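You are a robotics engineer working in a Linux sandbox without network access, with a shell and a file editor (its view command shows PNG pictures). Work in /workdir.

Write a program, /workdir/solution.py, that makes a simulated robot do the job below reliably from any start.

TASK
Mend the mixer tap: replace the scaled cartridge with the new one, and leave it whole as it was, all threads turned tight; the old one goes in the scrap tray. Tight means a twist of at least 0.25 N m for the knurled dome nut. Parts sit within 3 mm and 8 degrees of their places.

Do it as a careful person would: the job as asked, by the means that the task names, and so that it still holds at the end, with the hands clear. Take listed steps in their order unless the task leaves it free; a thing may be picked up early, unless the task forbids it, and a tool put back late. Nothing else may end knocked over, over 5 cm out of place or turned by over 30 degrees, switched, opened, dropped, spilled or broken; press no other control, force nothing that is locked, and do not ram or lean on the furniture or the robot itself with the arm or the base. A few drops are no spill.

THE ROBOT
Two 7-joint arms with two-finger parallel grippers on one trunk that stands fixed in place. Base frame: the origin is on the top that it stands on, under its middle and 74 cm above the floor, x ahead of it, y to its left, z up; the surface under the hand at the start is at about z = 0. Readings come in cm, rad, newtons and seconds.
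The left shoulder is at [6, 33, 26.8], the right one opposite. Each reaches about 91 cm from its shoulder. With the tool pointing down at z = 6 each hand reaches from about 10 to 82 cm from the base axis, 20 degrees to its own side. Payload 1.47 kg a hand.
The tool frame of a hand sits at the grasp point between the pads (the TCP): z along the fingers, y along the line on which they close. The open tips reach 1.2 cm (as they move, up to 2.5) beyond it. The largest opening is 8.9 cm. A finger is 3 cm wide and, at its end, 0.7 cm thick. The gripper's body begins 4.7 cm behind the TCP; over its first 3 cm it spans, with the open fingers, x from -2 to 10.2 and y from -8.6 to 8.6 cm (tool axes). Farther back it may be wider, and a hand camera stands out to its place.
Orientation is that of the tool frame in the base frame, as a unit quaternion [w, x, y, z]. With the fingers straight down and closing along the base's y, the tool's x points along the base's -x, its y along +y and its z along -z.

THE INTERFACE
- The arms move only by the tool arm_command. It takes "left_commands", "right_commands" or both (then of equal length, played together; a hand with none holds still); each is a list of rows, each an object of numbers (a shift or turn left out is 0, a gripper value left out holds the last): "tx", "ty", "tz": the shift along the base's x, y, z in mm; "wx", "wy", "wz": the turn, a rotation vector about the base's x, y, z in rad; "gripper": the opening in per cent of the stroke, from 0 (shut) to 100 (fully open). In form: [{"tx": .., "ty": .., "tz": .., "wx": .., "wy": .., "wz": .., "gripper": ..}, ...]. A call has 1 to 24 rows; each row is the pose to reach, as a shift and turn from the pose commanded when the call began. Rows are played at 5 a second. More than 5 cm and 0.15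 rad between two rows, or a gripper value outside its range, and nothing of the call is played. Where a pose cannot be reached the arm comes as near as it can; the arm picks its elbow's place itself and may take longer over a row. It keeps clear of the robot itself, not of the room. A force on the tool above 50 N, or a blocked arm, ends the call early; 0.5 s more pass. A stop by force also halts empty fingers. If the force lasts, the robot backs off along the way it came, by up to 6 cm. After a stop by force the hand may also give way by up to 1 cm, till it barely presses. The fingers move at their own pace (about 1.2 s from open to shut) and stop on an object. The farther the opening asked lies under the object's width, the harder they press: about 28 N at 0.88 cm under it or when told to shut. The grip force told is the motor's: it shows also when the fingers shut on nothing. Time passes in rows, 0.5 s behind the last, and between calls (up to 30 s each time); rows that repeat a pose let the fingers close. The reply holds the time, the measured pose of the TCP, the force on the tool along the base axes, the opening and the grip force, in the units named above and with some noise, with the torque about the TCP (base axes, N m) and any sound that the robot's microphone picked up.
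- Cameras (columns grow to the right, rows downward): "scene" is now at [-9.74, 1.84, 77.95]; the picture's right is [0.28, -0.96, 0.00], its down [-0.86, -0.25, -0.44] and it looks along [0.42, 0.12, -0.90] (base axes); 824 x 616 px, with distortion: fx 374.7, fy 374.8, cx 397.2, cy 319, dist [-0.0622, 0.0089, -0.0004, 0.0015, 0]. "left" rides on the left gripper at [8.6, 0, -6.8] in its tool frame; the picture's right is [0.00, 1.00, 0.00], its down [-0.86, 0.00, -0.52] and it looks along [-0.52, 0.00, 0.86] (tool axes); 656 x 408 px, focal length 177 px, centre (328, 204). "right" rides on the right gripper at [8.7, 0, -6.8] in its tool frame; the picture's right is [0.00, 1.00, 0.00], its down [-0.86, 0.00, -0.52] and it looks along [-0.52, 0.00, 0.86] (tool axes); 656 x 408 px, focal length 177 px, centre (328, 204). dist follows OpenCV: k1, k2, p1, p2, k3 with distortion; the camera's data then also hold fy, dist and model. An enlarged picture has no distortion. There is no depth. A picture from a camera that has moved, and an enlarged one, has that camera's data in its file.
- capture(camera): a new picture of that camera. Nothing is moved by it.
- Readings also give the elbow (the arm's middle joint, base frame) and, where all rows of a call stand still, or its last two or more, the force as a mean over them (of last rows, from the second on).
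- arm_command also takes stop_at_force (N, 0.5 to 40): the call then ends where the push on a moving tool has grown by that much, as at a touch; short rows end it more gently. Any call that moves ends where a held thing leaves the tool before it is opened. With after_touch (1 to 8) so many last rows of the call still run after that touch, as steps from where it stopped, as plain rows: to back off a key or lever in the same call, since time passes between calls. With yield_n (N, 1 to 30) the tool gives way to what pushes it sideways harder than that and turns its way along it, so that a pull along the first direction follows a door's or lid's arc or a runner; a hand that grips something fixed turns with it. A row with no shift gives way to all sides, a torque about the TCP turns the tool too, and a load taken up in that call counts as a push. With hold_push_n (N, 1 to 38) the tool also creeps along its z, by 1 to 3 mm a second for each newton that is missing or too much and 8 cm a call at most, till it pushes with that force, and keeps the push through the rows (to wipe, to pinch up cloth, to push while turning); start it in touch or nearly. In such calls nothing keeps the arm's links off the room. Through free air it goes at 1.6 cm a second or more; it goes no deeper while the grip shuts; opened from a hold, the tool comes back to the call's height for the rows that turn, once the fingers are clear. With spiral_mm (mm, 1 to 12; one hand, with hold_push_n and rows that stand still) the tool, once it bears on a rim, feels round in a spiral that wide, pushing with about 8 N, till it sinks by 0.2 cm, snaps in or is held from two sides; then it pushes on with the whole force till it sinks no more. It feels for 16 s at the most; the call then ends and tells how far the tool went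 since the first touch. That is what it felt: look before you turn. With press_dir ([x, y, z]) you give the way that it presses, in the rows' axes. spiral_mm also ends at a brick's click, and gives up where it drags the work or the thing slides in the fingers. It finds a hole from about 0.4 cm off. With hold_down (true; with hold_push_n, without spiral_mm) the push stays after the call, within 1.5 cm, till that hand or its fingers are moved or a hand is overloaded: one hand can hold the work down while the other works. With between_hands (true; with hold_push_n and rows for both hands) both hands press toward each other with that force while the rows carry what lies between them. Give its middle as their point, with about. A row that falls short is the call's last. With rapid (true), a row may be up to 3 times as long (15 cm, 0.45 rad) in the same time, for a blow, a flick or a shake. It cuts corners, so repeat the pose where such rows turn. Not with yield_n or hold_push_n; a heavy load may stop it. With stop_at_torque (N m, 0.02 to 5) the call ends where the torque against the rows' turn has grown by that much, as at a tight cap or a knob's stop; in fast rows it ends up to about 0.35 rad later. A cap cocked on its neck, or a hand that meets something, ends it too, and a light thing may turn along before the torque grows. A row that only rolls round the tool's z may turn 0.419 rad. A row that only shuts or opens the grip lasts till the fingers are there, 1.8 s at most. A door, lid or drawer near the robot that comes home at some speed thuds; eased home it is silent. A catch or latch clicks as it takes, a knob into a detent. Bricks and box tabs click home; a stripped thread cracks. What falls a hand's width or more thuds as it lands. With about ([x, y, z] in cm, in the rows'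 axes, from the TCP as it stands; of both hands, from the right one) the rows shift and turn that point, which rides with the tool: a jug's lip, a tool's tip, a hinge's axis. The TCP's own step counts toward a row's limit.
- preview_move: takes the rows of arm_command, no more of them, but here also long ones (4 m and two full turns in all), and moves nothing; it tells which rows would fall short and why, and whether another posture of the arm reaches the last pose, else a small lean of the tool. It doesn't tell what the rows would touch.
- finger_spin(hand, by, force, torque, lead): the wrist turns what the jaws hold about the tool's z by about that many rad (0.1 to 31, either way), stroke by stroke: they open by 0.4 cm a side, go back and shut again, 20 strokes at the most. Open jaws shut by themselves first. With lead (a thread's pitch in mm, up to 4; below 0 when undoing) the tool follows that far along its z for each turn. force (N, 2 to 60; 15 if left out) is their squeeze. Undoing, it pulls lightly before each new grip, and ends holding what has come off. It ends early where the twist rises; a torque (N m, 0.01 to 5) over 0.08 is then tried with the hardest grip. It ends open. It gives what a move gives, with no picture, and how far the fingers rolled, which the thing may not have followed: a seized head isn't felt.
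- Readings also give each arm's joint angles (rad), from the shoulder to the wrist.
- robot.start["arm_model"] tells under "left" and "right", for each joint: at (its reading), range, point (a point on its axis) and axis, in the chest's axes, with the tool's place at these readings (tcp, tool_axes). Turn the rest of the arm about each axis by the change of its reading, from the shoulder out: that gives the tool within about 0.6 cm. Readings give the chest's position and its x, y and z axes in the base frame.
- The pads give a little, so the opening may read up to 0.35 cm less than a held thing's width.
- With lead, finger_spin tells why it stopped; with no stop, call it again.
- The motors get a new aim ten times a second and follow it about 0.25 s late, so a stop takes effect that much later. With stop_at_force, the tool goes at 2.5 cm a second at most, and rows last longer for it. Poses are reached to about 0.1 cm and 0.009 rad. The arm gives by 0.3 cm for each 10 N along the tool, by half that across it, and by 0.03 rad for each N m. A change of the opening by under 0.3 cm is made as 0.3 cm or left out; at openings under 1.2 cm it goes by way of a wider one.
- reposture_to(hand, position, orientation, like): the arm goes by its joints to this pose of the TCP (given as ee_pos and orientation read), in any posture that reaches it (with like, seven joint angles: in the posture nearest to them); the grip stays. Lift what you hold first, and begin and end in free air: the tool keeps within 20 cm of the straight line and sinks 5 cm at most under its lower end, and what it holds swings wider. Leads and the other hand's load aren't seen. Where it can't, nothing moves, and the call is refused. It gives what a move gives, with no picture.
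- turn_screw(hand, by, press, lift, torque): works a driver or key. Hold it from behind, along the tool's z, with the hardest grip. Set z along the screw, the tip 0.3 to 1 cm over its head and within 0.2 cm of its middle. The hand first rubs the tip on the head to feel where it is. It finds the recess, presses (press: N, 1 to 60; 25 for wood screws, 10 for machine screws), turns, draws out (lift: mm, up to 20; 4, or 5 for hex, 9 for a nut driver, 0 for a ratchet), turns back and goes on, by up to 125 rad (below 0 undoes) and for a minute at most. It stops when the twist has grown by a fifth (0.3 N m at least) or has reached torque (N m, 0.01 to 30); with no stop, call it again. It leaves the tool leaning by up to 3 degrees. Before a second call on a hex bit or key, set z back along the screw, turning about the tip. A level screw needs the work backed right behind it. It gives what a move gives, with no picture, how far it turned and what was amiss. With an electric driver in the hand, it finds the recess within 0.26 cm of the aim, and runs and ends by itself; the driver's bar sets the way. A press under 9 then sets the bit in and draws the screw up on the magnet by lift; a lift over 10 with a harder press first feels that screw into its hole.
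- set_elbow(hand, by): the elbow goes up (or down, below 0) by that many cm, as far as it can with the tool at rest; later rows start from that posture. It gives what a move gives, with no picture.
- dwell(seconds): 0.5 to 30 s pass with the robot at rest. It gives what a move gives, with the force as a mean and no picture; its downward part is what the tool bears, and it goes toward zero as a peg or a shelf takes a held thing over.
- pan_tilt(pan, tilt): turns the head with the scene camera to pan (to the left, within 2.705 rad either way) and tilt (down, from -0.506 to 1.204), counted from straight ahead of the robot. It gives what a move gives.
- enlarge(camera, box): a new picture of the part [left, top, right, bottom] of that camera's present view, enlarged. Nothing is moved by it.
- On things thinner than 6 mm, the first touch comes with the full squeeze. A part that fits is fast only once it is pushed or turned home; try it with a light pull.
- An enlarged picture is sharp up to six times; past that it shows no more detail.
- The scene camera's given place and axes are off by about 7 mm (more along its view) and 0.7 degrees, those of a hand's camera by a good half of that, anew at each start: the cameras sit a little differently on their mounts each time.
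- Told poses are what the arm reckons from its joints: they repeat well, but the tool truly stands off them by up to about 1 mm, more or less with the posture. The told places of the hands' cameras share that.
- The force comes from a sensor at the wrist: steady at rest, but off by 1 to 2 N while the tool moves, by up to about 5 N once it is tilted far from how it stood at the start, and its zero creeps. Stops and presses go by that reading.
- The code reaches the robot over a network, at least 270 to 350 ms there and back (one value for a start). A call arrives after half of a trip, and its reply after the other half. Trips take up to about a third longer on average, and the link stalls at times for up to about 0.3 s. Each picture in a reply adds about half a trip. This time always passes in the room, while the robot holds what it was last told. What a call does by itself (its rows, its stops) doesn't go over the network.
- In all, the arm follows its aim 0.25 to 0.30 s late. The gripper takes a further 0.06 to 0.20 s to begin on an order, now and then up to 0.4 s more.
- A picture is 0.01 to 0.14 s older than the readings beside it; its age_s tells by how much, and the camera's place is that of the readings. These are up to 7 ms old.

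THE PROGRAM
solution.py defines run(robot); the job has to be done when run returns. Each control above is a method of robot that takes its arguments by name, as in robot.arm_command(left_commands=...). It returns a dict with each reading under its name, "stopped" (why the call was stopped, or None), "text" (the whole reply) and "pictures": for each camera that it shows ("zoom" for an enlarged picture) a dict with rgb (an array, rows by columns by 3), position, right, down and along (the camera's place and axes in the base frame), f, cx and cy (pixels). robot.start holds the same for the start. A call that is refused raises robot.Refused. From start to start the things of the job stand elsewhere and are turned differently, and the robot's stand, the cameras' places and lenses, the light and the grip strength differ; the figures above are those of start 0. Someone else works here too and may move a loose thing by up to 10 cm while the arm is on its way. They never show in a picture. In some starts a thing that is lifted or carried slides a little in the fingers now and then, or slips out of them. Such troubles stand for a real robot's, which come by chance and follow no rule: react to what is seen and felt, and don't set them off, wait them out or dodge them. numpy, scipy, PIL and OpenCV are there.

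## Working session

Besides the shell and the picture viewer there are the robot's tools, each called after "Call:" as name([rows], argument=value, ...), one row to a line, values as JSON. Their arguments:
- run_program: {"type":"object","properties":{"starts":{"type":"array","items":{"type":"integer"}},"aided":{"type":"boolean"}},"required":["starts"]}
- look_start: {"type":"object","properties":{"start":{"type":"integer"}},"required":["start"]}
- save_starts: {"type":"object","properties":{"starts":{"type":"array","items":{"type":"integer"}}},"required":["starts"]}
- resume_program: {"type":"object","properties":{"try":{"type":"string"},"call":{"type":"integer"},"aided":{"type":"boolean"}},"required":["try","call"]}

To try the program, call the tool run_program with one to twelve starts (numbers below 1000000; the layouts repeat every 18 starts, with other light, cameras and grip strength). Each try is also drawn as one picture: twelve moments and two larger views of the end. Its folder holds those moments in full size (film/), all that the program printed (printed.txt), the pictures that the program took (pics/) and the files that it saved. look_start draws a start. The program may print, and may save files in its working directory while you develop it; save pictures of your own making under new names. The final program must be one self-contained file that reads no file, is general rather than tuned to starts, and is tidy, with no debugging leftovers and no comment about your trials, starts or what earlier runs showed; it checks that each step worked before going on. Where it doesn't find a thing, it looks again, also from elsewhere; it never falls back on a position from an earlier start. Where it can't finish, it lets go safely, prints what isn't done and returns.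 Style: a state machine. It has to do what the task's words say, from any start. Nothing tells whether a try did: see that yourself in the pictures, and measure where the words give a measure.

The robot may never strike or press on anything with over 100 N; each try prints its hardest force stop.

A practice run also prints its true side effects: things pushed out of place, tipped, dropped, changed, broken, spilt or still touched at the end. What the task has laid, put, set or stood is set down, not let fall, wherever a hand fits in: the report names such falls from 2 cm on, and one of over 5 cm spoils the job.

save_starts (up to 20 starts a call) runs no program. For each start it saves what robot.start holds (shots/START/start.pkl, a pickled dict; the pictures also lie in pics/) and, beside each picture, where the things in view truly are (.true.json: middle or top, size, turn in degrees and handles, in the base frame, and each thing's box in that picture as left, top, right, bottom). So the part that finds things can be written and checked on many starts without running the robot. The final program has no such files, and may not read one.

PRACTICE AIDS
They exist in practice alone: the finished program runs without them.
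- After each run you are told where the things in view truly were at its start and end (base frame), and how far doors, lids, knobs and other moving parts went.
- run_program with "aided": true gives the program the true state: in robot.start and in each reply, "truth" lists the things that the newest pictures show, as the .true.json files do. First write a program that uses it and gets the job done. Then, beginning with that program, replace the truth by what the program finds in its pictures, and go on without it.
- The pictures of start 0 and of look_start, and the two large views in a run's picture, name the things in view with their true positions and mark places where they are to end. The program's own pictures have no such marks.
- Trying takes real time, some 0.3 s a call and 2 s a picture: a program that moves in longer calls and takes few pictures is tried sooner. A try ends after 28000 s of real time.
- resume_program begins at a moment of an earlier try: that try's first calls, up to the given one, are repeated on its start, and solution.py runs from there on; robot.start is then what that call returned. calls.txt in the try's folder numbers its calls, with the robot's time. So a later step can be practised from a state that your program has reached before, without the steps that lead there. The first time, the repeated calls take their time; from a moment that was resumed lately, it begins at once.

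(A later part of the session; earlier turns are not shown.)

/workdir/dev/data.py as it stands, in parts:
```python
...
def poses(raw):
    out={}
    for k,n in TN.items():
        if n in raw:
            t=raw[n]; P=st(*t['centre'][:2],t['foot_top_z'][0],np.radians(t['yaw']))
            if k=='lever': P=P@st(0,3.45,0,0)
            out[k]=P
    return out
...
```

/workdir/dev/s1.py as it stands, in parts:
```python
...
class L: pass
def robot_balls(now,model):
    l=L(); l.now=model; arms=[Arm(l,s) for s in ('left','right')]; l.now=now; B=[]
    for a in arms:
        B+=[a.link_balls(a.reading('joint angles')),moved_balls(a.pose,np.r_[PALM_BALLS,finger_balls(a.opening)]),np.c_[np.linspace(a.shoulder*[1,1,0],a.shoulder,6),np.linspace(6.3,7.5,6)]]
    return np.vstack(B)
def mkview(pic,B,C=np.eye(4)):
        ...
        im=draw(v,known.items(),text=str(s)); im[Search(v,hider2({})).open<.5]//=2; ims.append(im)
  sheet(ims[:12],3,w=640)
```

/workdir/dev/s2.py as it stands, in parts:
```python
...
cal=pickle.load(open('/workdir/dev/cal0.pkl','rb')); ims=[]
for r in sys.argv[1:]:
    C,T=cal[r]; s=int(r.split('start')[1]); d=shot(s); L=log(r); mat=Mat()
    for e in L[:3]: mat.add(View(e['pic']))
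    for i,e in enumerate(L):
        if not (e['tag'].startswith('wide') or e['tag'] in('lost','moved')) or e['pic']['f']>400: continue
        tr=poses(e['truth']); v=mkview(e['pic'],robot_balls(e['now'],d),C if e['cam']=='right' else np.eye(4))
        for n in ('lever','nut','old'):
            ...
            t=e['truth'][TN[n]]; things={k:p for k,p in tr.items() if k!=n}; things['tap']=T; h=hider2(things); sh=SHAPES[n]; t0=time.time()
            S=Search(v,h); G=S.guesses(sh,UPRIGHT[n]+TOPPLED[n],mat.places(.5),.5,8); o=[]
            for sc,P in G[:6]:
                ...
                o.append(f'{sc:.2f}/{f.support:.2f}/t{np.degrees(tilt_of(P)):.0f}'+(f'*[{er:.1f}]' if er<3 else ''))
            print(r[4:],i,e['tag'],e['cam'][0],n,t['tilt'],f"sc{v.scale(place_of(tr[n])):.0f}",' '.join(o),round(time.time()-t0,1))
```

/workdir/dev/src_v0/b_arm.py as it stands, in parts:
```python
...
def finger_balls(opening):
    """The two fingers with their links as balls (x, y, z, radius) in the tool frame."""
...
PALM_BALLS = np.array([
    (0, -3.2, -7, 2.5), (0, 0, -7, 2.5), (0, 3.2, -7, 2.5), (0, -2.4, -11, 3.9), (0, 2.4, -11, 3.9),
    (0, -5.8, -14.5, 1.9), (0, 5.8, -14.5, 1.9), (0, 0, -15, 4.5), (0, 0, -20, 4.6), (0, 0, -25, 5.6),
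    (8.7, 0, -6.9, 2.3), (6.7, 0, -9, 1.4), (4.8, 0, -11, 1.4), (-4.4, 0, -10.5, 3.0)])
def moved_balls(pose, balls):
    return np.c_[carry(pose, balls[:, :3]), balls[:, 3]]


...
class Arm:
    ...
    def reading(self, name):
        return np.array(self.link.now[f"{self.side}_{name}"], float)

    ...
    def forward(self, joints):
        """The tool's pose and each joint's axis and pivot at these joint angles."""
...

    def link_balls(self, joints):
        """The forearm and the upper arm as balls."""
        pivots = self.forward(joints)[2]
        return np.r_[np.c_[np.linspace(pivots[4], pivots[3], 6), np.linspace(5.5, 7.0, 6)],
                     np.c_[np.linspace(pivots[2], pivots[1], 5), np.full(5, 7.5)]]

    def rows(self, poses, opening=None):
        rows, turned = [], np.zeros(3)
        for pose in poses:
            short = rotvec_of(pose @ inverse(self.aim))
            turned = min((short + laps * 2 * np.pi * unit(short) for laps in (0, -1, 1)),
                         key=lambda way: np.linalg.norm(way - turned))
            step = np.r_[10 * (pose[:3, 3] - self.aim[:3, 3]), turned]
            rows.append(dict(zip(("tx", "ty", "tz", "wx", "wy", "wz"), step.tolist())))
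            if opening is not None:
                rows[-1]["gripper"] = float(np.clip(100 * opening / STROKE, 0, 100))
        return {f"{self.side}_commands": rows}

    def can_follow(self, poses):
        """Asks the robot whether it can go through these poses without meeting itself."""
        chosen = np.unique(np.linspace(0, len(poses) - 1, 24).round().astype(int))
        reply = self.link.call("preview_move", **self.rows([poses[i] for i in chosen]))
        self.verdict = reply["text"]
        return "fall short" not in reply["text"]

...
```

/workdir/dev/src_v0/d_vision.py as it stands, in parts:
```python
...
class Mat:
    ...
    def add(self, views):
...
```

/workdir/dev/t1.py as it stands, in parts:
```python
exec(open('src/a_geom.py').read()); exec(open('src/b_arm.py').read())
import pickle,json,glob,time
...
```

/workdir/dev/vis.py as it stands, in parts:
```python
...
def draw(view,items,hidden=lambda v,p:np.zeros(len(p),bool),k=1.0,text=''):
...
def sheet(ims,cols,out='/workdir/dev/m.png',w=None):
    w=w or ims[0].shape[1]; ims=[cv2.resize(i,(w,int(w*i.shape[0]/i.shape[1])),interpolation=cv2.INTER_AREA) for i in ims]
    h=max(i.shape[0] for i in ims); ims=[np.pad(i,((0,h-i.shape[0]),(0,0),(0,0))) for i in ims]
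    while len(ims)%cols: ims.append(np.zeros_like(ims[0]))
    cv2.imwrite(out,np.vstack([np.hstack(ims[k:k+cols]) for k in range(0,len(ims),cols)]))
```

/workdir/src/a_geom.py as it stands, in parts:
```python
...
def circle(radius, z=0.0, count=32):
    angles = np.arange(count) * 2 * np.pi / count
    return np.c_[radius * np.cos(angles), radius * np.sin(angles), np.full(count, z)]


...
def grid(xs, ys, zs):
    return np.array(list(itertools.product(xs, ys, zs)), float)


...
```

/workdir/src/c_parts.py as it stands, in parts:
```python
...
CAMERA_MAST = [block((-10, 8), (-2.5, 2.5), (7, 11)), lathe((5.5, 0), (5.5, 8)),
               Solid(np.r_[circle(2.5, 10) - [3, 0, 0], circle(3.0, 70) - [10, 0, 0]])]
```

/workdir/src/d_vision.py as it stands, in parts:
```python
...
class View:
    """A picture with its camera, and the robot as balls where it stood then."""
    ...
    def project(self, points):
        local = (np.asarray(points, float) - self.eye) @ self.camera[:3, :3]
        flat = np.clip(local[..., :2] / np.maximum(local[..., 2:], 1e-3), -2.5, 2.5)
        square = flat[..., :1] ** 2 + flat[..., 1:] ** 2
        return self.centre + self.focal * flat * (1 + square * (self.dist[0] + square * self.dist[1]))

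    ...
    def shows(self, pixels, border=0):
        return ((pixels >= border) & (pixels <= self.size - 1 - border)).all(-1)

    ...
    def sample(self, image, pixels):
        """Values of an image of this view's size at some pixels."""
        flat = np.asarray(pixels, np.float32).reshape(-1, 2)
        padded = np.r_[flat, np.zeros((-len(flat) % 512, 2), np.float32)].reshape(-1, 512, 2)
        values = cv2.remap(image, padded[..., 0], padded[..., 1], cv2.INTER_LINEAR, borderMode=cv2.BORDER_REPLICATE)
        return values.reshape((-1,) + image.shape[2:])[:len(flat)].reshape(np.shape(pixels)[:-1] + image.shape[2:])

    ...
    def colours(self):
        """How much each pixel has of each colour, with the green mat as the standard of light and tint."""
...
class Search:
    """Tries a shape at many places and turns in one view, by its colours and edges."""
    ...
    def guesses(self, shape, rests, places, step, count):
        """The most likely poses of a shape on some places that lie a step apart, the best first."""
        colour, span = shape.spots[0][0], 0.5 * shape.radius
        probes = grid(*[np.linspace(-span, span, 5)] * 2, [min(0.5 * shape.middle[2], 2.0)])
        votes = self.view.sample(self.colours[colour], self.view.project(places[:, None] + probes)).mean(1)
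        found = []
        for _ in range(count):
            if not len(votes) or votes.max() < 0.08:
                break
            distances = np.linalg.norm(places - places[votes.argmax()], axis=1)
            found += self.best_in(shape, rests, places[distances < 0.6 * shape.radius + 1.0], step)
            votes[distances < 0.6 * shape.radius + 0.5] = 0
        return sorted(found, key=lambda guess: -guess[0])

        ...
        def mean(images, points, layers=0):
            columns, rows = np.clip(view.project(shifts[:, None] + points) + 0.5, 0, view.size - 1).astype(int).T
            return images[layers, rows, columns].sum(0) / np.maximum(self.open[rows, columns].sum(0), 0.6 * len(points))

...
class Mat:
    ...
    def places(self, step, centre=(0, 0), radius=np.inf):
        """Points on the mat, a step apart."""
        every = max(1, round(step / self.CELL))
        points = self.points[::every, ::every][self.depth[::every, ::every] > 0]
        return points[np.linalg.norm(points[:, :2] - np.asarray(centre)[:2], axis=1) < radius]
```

View /workdir/dev/m.png

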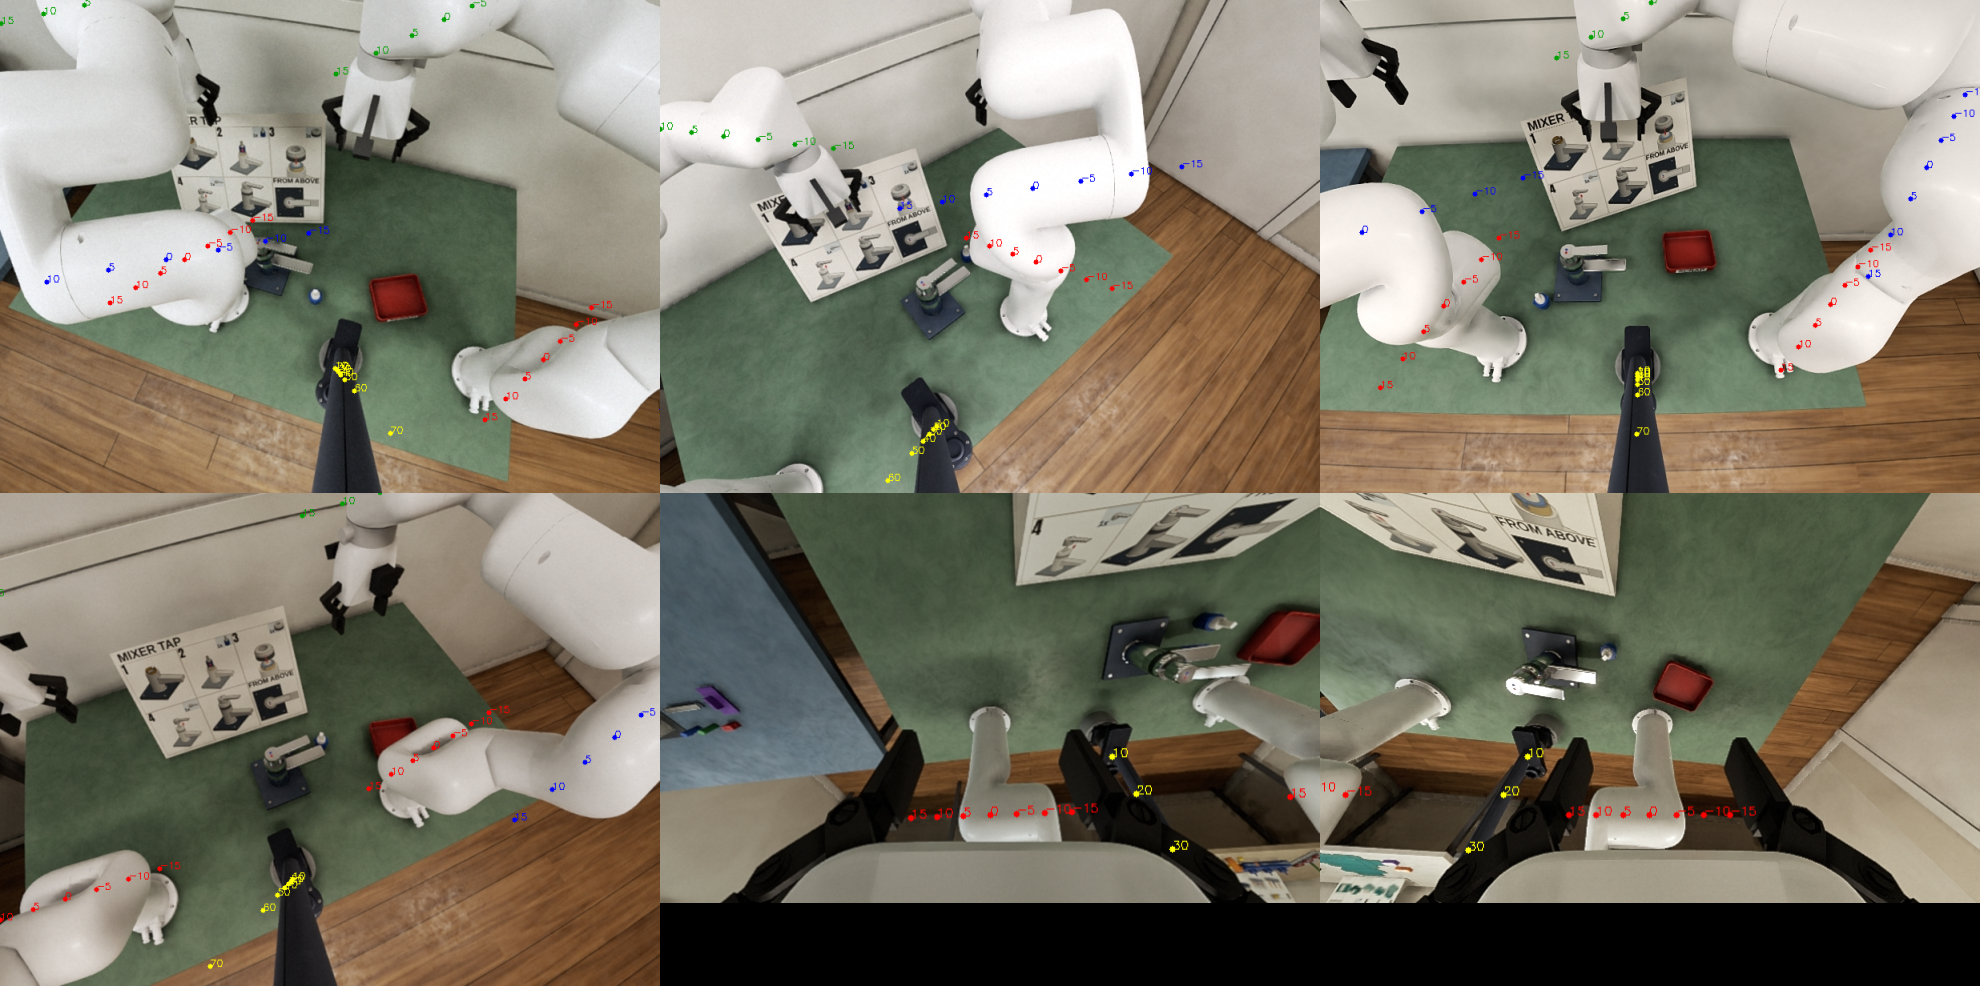

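```bash
cd /workdir; python - <<'E'
s=open('src/b_arm.py').read()
a=s.index('    def link_balls'); b=s.index('    def rows')
s=s[:a]+'''    def link_balls(self, joints):
        """The upper arm and the forearm as balls; their housings stand out sideways at the joints."""
        _, axes, pivots = self.forward(joints)
        upper = [pivots[1] + share * (pivots[2] - pivots[1]) + self.sense * inward * axes[1]
                 for share, inward in ((0, 0), (0, 7.5), (0.3, 7), (0.45, 2), (0.7, 0), (0.9, 0))]
        fore = [pivots[3] + share * (pivots[4] - pivots[3]) + self.sense * inward * axes[3]
                for share, inward in ((0, 1), (0, -6.5), (0.22, -6.5), (0.42, -6), (0.42, 0), (0.6, 0), (0.8, 0), (1, 0))]
        centres = np.array(upper + fore + [pivots[5] + 5.5 * self.sense * axes[5]])
        return np.c_[centres, np.full(len(centres), 5.8)]

    def foot_balls(self):
        return np.c_[np.linspace(self.shoulder * [1, 1, 0], self.shoulder, 7), [6.6, 5.5, 5.3, 5.3, 5.5, 5.8, 5.8]]

    def balls(self):
        """The whole arm with its hand as it stands."""
        hand = moved_balls(self.pose, np.r_[PALM_BALLS, finger_balls(self.opening)])
        return np.r_[self.foot_balls(), self.link_balls(self.reading("joint angles")), hand]

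'''+s[b:]
s=s.replace('''        self.verdict = reply["text"]\n''','')
open('src/b_arm.py','w').write(s)
s=open('src/c_parts.py').read()
s=s.replace("circle(3.0, 70) - [10, 0, 0]","circle(2.5, 45) - [11, 0, 0]")
open('src/c_parts.py','w').write(s)
s=open('dev/s1.py').read()
a=s.index("    for a in arms:\n        B+="); b=s.index("    return np.vstack(B)")
s=s[:a]+"    B=[a.balls() for a in arms]\n"+s[b:]
open('dev/s1.py','w').write(s)
s=open('dev/s2.py').read()
s=s.replace("""    for e in L[:3]: mat.add(View(e['pic']))""","""    for e in L[:3]: mat.add(View(e['pic']))
    last={}""").replace("tr=poses(e['truth']);","last.update(e['truth']); last.update(EX.get((r,i),{})); e['truth']=dict(last); tr=poses(e['truth']);")
s=s.replace("for r in sys.argv","EX={}\nfor r in sys.argv")
s=s.replace("""        if not (e['tag'].startswith('wide')""","""        last.update(e['truth'])\n        if not (e['tag'].startswith('wide')""")
s=s.replace("            S=Search(v,h);","            c=np.array([t['centre']]); \n            if not v.shows(v.project(c),5)[0] or h(v,c)[0]: continue\n            S=Search(v,h);")
open('dev/s2.py','w').write(s)
E
cd dev; python s1.py 16 5 0 13 | grep '^16'; python s2.py 014_start5 014_start10 014_start12
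```

```text
16 leaflet s: 0.81/0.92*[1.5,1] 0.80/0.92*[1.5,1] 0.50/0.64 | r: 0.63/0.65*[0.4,0] 0.57/0.65*[0.4,0] 0.29/0.32 | l: 0.81/0.82*[0.9,0] 0.80/0.82*[0.9,0] 0.80/0.82*[0.9,0] 1.6
16 whole s: 0.75/0.74*[1.3,0] 0.19/0.25 0.17/0.13 | r: 0.77/0.65*[0.3,1] 0.21/0.13 0.18/0.13 | l: 0.35/0.21 0.31/0.21 0.27/0.29 3.6
16 tray s: 0.69/0.83*[1.1,-0] 0.69/0.83*[1.1,-0] 0.69/0.83*[1.1,-0] | r: 0.31/0.88*[2.4,0] 0.29/0.88*[2.4,0] 0.28/0.78*[2.4,-86] | l:  1.8
16 new s: 0.58/0.61*[1.5,-32] 0.57/0.61*[1.5,-32] 0.57/0.62*[1.5,48] | r:  | l:  1.8
start5 16 wide nut r lever 0 sc10 0.22/0.26/t90 0.19/0.14/t0 0.16/0.18/t175 0.16/0.15/t0 0.15/0.28/t90 0.15/0.18/t175 2.3
start5 22 lost r lever 0 sc8 0.37/0.29/t175 0.36/0.28/t175 0.33/0.29/t0 0.33/0.71/t90 0.32/0.32/t0 0.30/0.67/t90 2.2
start5 23 lost s lever 0 sc5 0.64/0.69/t90 0.45/0.47/t175 0.41/0.31/t0 0.37/0.52/t175 0.33/0.35/t90 0.33/0.36/t0 2.2
start10 16 wide nut r lever 0 sc12 0.44/0.61/t90 0.41/0.31/t175 0.39/0.44/t175 0.38/0.34/t0 0.38/0.36/t0 0.38/0.43/t0 1.9
start10 24 wide old r lever 0 sc9 0.52/0.65/t90 0.44/0.66/t90 0.37/0.34/t175 0.37/0.36/t175 0.37/0.36/t175 0.35/0.34/t175 1.9
start10 24 wide old r nut 0 sc6 0.17/0.23/t180 0.17/0.23/t180 0.15/0.28/t0 0.15/0.28/t0 0.15/0.18/t180 0.15/0.11/t90 0.7
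start10 28 lost r lever 0 sc8 0.51/0.55/t90 0.50/0.55/t90 0.40/0.63/t90 0.39/0.50/t90 0.34/0.35/t175 0.34/0.37/t175 1.8
start10 28 lost r nut 0 sc6 0.40/0.40/t90 0.30/0.36/t90 0.27/0.50/t90 0.20/0.34/t90 0.18/0.07/t0 0.18/0.20/t180 0.7
start12 16 wide nut r lever 0 sc10 0.39/0.31/t175 0.38/0.33/t175 0.36/0.22/t175 0.32/0.60/t90 0.31/0.27/t175 0.30/0.31/t0 1.9
start12 29 wide carried old r nut 0 sc5 0.35/0.41/t90*[2.8] 0.25/0.35/t180 0.23/0.52/t0 0.21/0.66/t180 0.21/0.40/t180 0.20/0.46/t0 0.8
start12 31 wide new r old 0 sc8 0.18/0.08/t90 0.17/0.16/t90 0.17/0.13/t90 0.16/0.18/t90 0.14/0.04/t90 0.13/0.12/t90 1.1
start12 38 wide nut r nut 0 sc11 0.59/0.47/t90 0.47/0.66/t90 0.43/0.55/t90 0.34/0.29/t180 0.27/0.15/t0 0.22/0.21/t0 0.8
start12 46 wide lever r lever 0 sc11 0.54/0.49/t0 0.54/0.29/t90 0.53/0.51/t0 0.53/0.31/t90 0.52/0.41/t175 0.51/0.30/t175 1.8
```

View /workdir/dev/m.png

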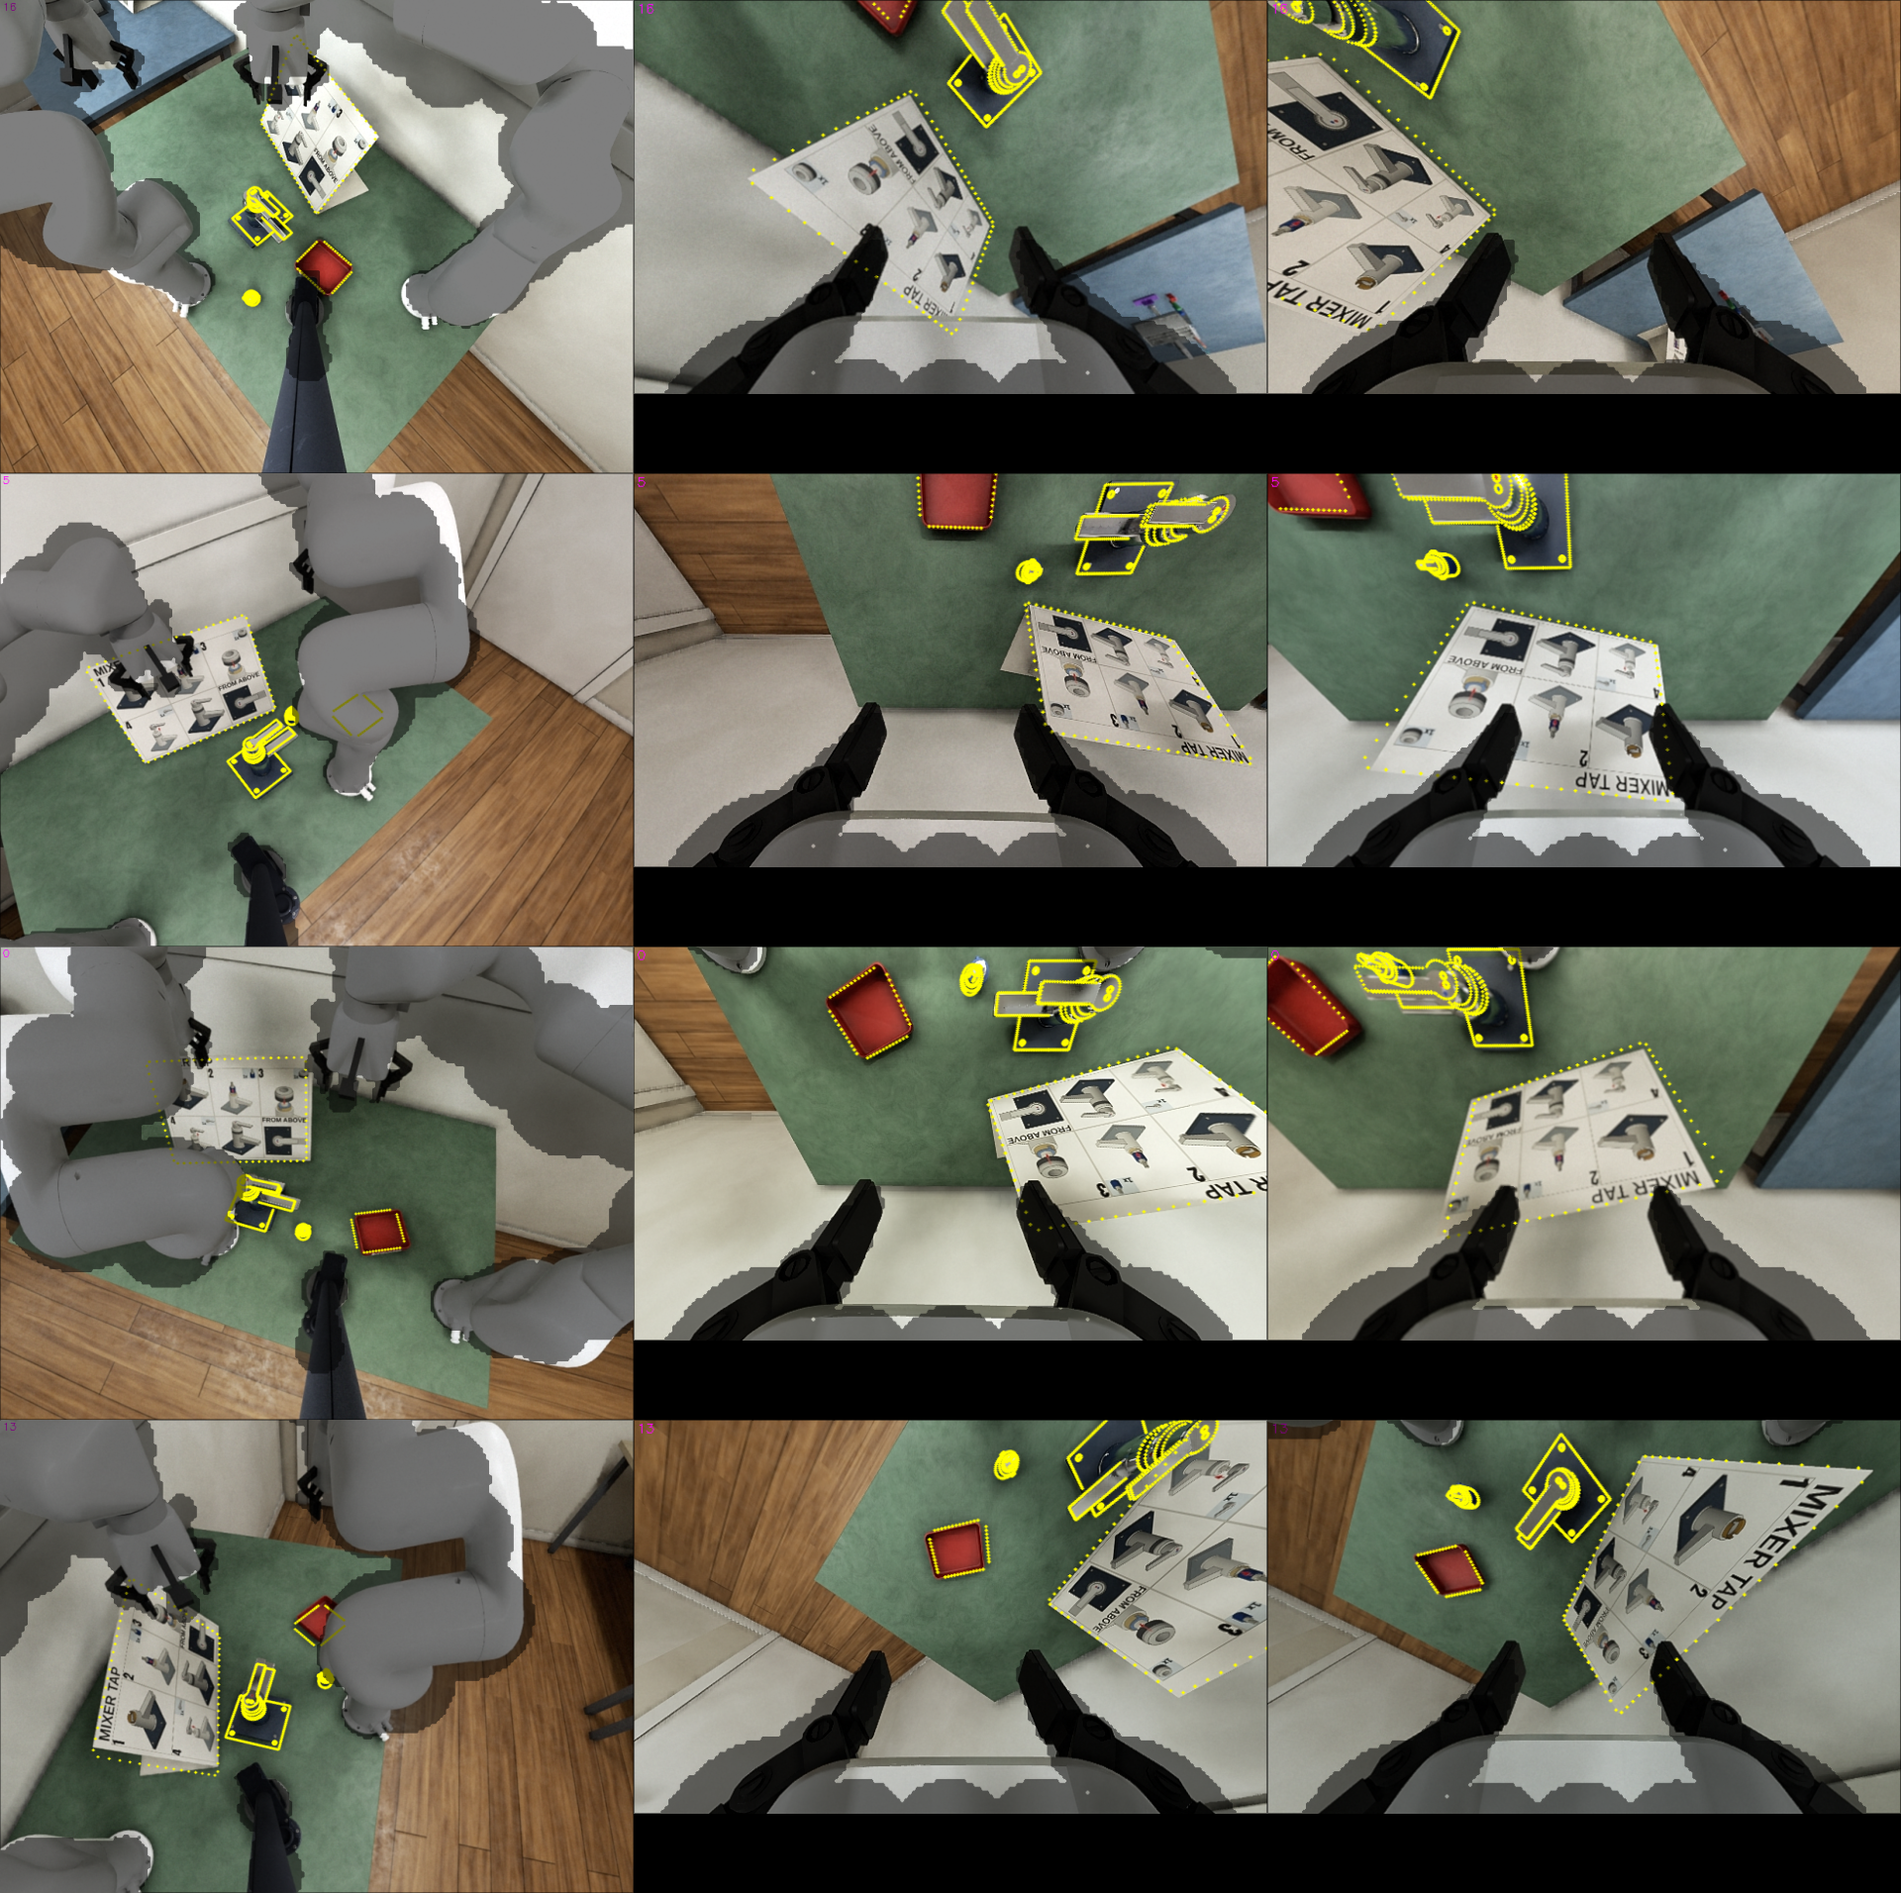

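```bash
cd /workdir; python - <<'E'
s=open('src/d_vision.py').read()
old=s[s.index("        colour, span = shape.spots[0][0]"):s.index("        found = []\n        for _ in range(count)")]
new='''        span, height = 0.5 * shape.radius, min(0.5 * shape.middle[2], 2.0)
        inside, outside = (self.view.sample(self.colours[shape.spots[0][0]], self.view.project(places[:, None] + probes))
                           for probes in (grid(*[np.linspace(-span, span, 5)] * 2, [height]),
                                          circle(shape.radius + 1.5, height, 16)))
        votes = inside.mean(1) * (1 - outside.mean(1)) ** 4
'''
s=s.replace(old,new).replace("votes.max() < 0.08","votes.max() < 0.03")
open('src/d_vision.py','w').write(s)
s=open('dev/s2.py').read()
s=s.replace("            print(r[4:]","            im=draw(v,[(n,P) for sc,P in G[:3]],text=f'{r} {i} {n}'); im[S.open<.5]//=2; ims.append(im)\n            print(r[4:]")+"sheet(ims[:12],3,w=640)\n"
open('dev/s2.py','w').write(s)
E
cd dev; python s2.py 014_start5 014_start10 014_start12
```

```text
start5 16 wide nut r lever 0 sc10 0.82/0.90/t0*[0.2] 0.81/0.90/t0*[0.2] 0.69/0.61/t175*[1.7] 0.68/0.61/t175*[1.7] 0.62/0.46/t175 0.59/0.52/t175 2.8
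start5 22 lost r lever 0 sc8 0.81/0.92/t0*[0.2] 0.70/0.59/t175*[1.5] 0.64/0.55/t90*[0.3] 0.63/0.62/t175*[0.5] 0.60/0.63/t175 0.59/0.25/t175 2.5
start5 23 lost s lever 0 sc5 0.85/0.90/t0*[0.7] 0.82/0.77/t175*[0.8] 0.79/0.91/t0*[0.8] 0.75/0.77/t175*[0.8] 0.73/0.53/t90*[0.7] 0.67/0.47/t175 2.8
start10 16 wide nut r lever 0 sc12 0.68/0.81/t175*[1.6] 0.67/0.81/t175*[1.6] 0.58/0.84/t0*[0.2] 0.56/0.42/t0 0.54/0.37/t175 0.54/0.43/t0 2.5
start10 24 wide old r lever 0 sc9 0.87/0.84/t0*[0.2] 0.80/0.84/t0*[0.2] 0.73/0.42/t90*[1.9] 0.72/0.55/t175*[1.3] 0.62/0.46/t90*[1.5] 0.59/0.48/t175*[1.5] 2.4
start10 24 wide old r nut 0 sc6 0.87/0.85/t0*[0.1] 0.87/0.85/t0*[0.1] 0.69/0.44/t90*[0.9] 0.69/0.41/t90*[0.8] 0.63/0.62/t180*[0.6] 0.63/0.62/t180*[0.6] 0.8
start10 28 lost r lever 0 sc8 0.85/0.82/t0*[0.2] 0.80/0.82/t0*[0.2] 0.68/0.42/t90*[1.9] 0.63/0.41/t90*[1.4] 0.62/0.56/t175*[1.2] 0.60/0.51/t175*[1.4] 2.4
start10 28 lost r nut 0 sc6 0.87/0.85/t0*[0.1] 0.87/0.85/t0*[0.1] 0.70/0.45/t90*[0.9] 0.68/0.40/t90*[0.8] 0.62/0.63/t180*[0.5] 0.62/0.63/t180*[0.5] 0.8
start12 16 wide nut r lever 0 sc10 0.85/0.89/t0*[0.1] 0.84/0.89/t0*[0.1] 0.84/0.90/t0*[0.1] 0.66/0.66/t175*[0.6] 0.65/0.66/t175*[0.6] 0.64/0.66/t175*[0.6] 2.5
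start12 29 wide carried old r nut 0 sc5 0.66/0.66/t0*[0.6] 0.58/0.30/t90 0.43/0.35/t90*[0.3] 0.42/0.65/t180*[1.2] 0.35/0.34/t0 0.33/0.34/t90 0.8
start12 31 wide new r old 0 sc8 0.71/0.67/t0*[0.3] 0.71/0.67/t0*[0.3] 0.68/0.52/t90*[2.7] 0.63/0.52/t90*[2.7] 0.57/0.40/t90*[1.9] 0.45/0.67/t0*[0.4] 1.1
start12 38 wide nut r nut 0 sc11 0.89/0.96/t0*[0.1] 0.64/0.34/t90*[0.9] 0.55/0.47/t180*[0.5] 0.46/0.22/t90 0.46/0.29/t180 0.43/0.15/t180 0.8
start12 46 wide lever r lever 0 sc11 0.76/0.84/t0*[0.1] 0.76/0.87/t0*[0.1] 0.70/0.64/t175*[0.2] 0.67/0.64/t175*[0.2] 0.58/0.31/t90*[1.2] 0.58/0.45/t90*[1.3] 2.6
```

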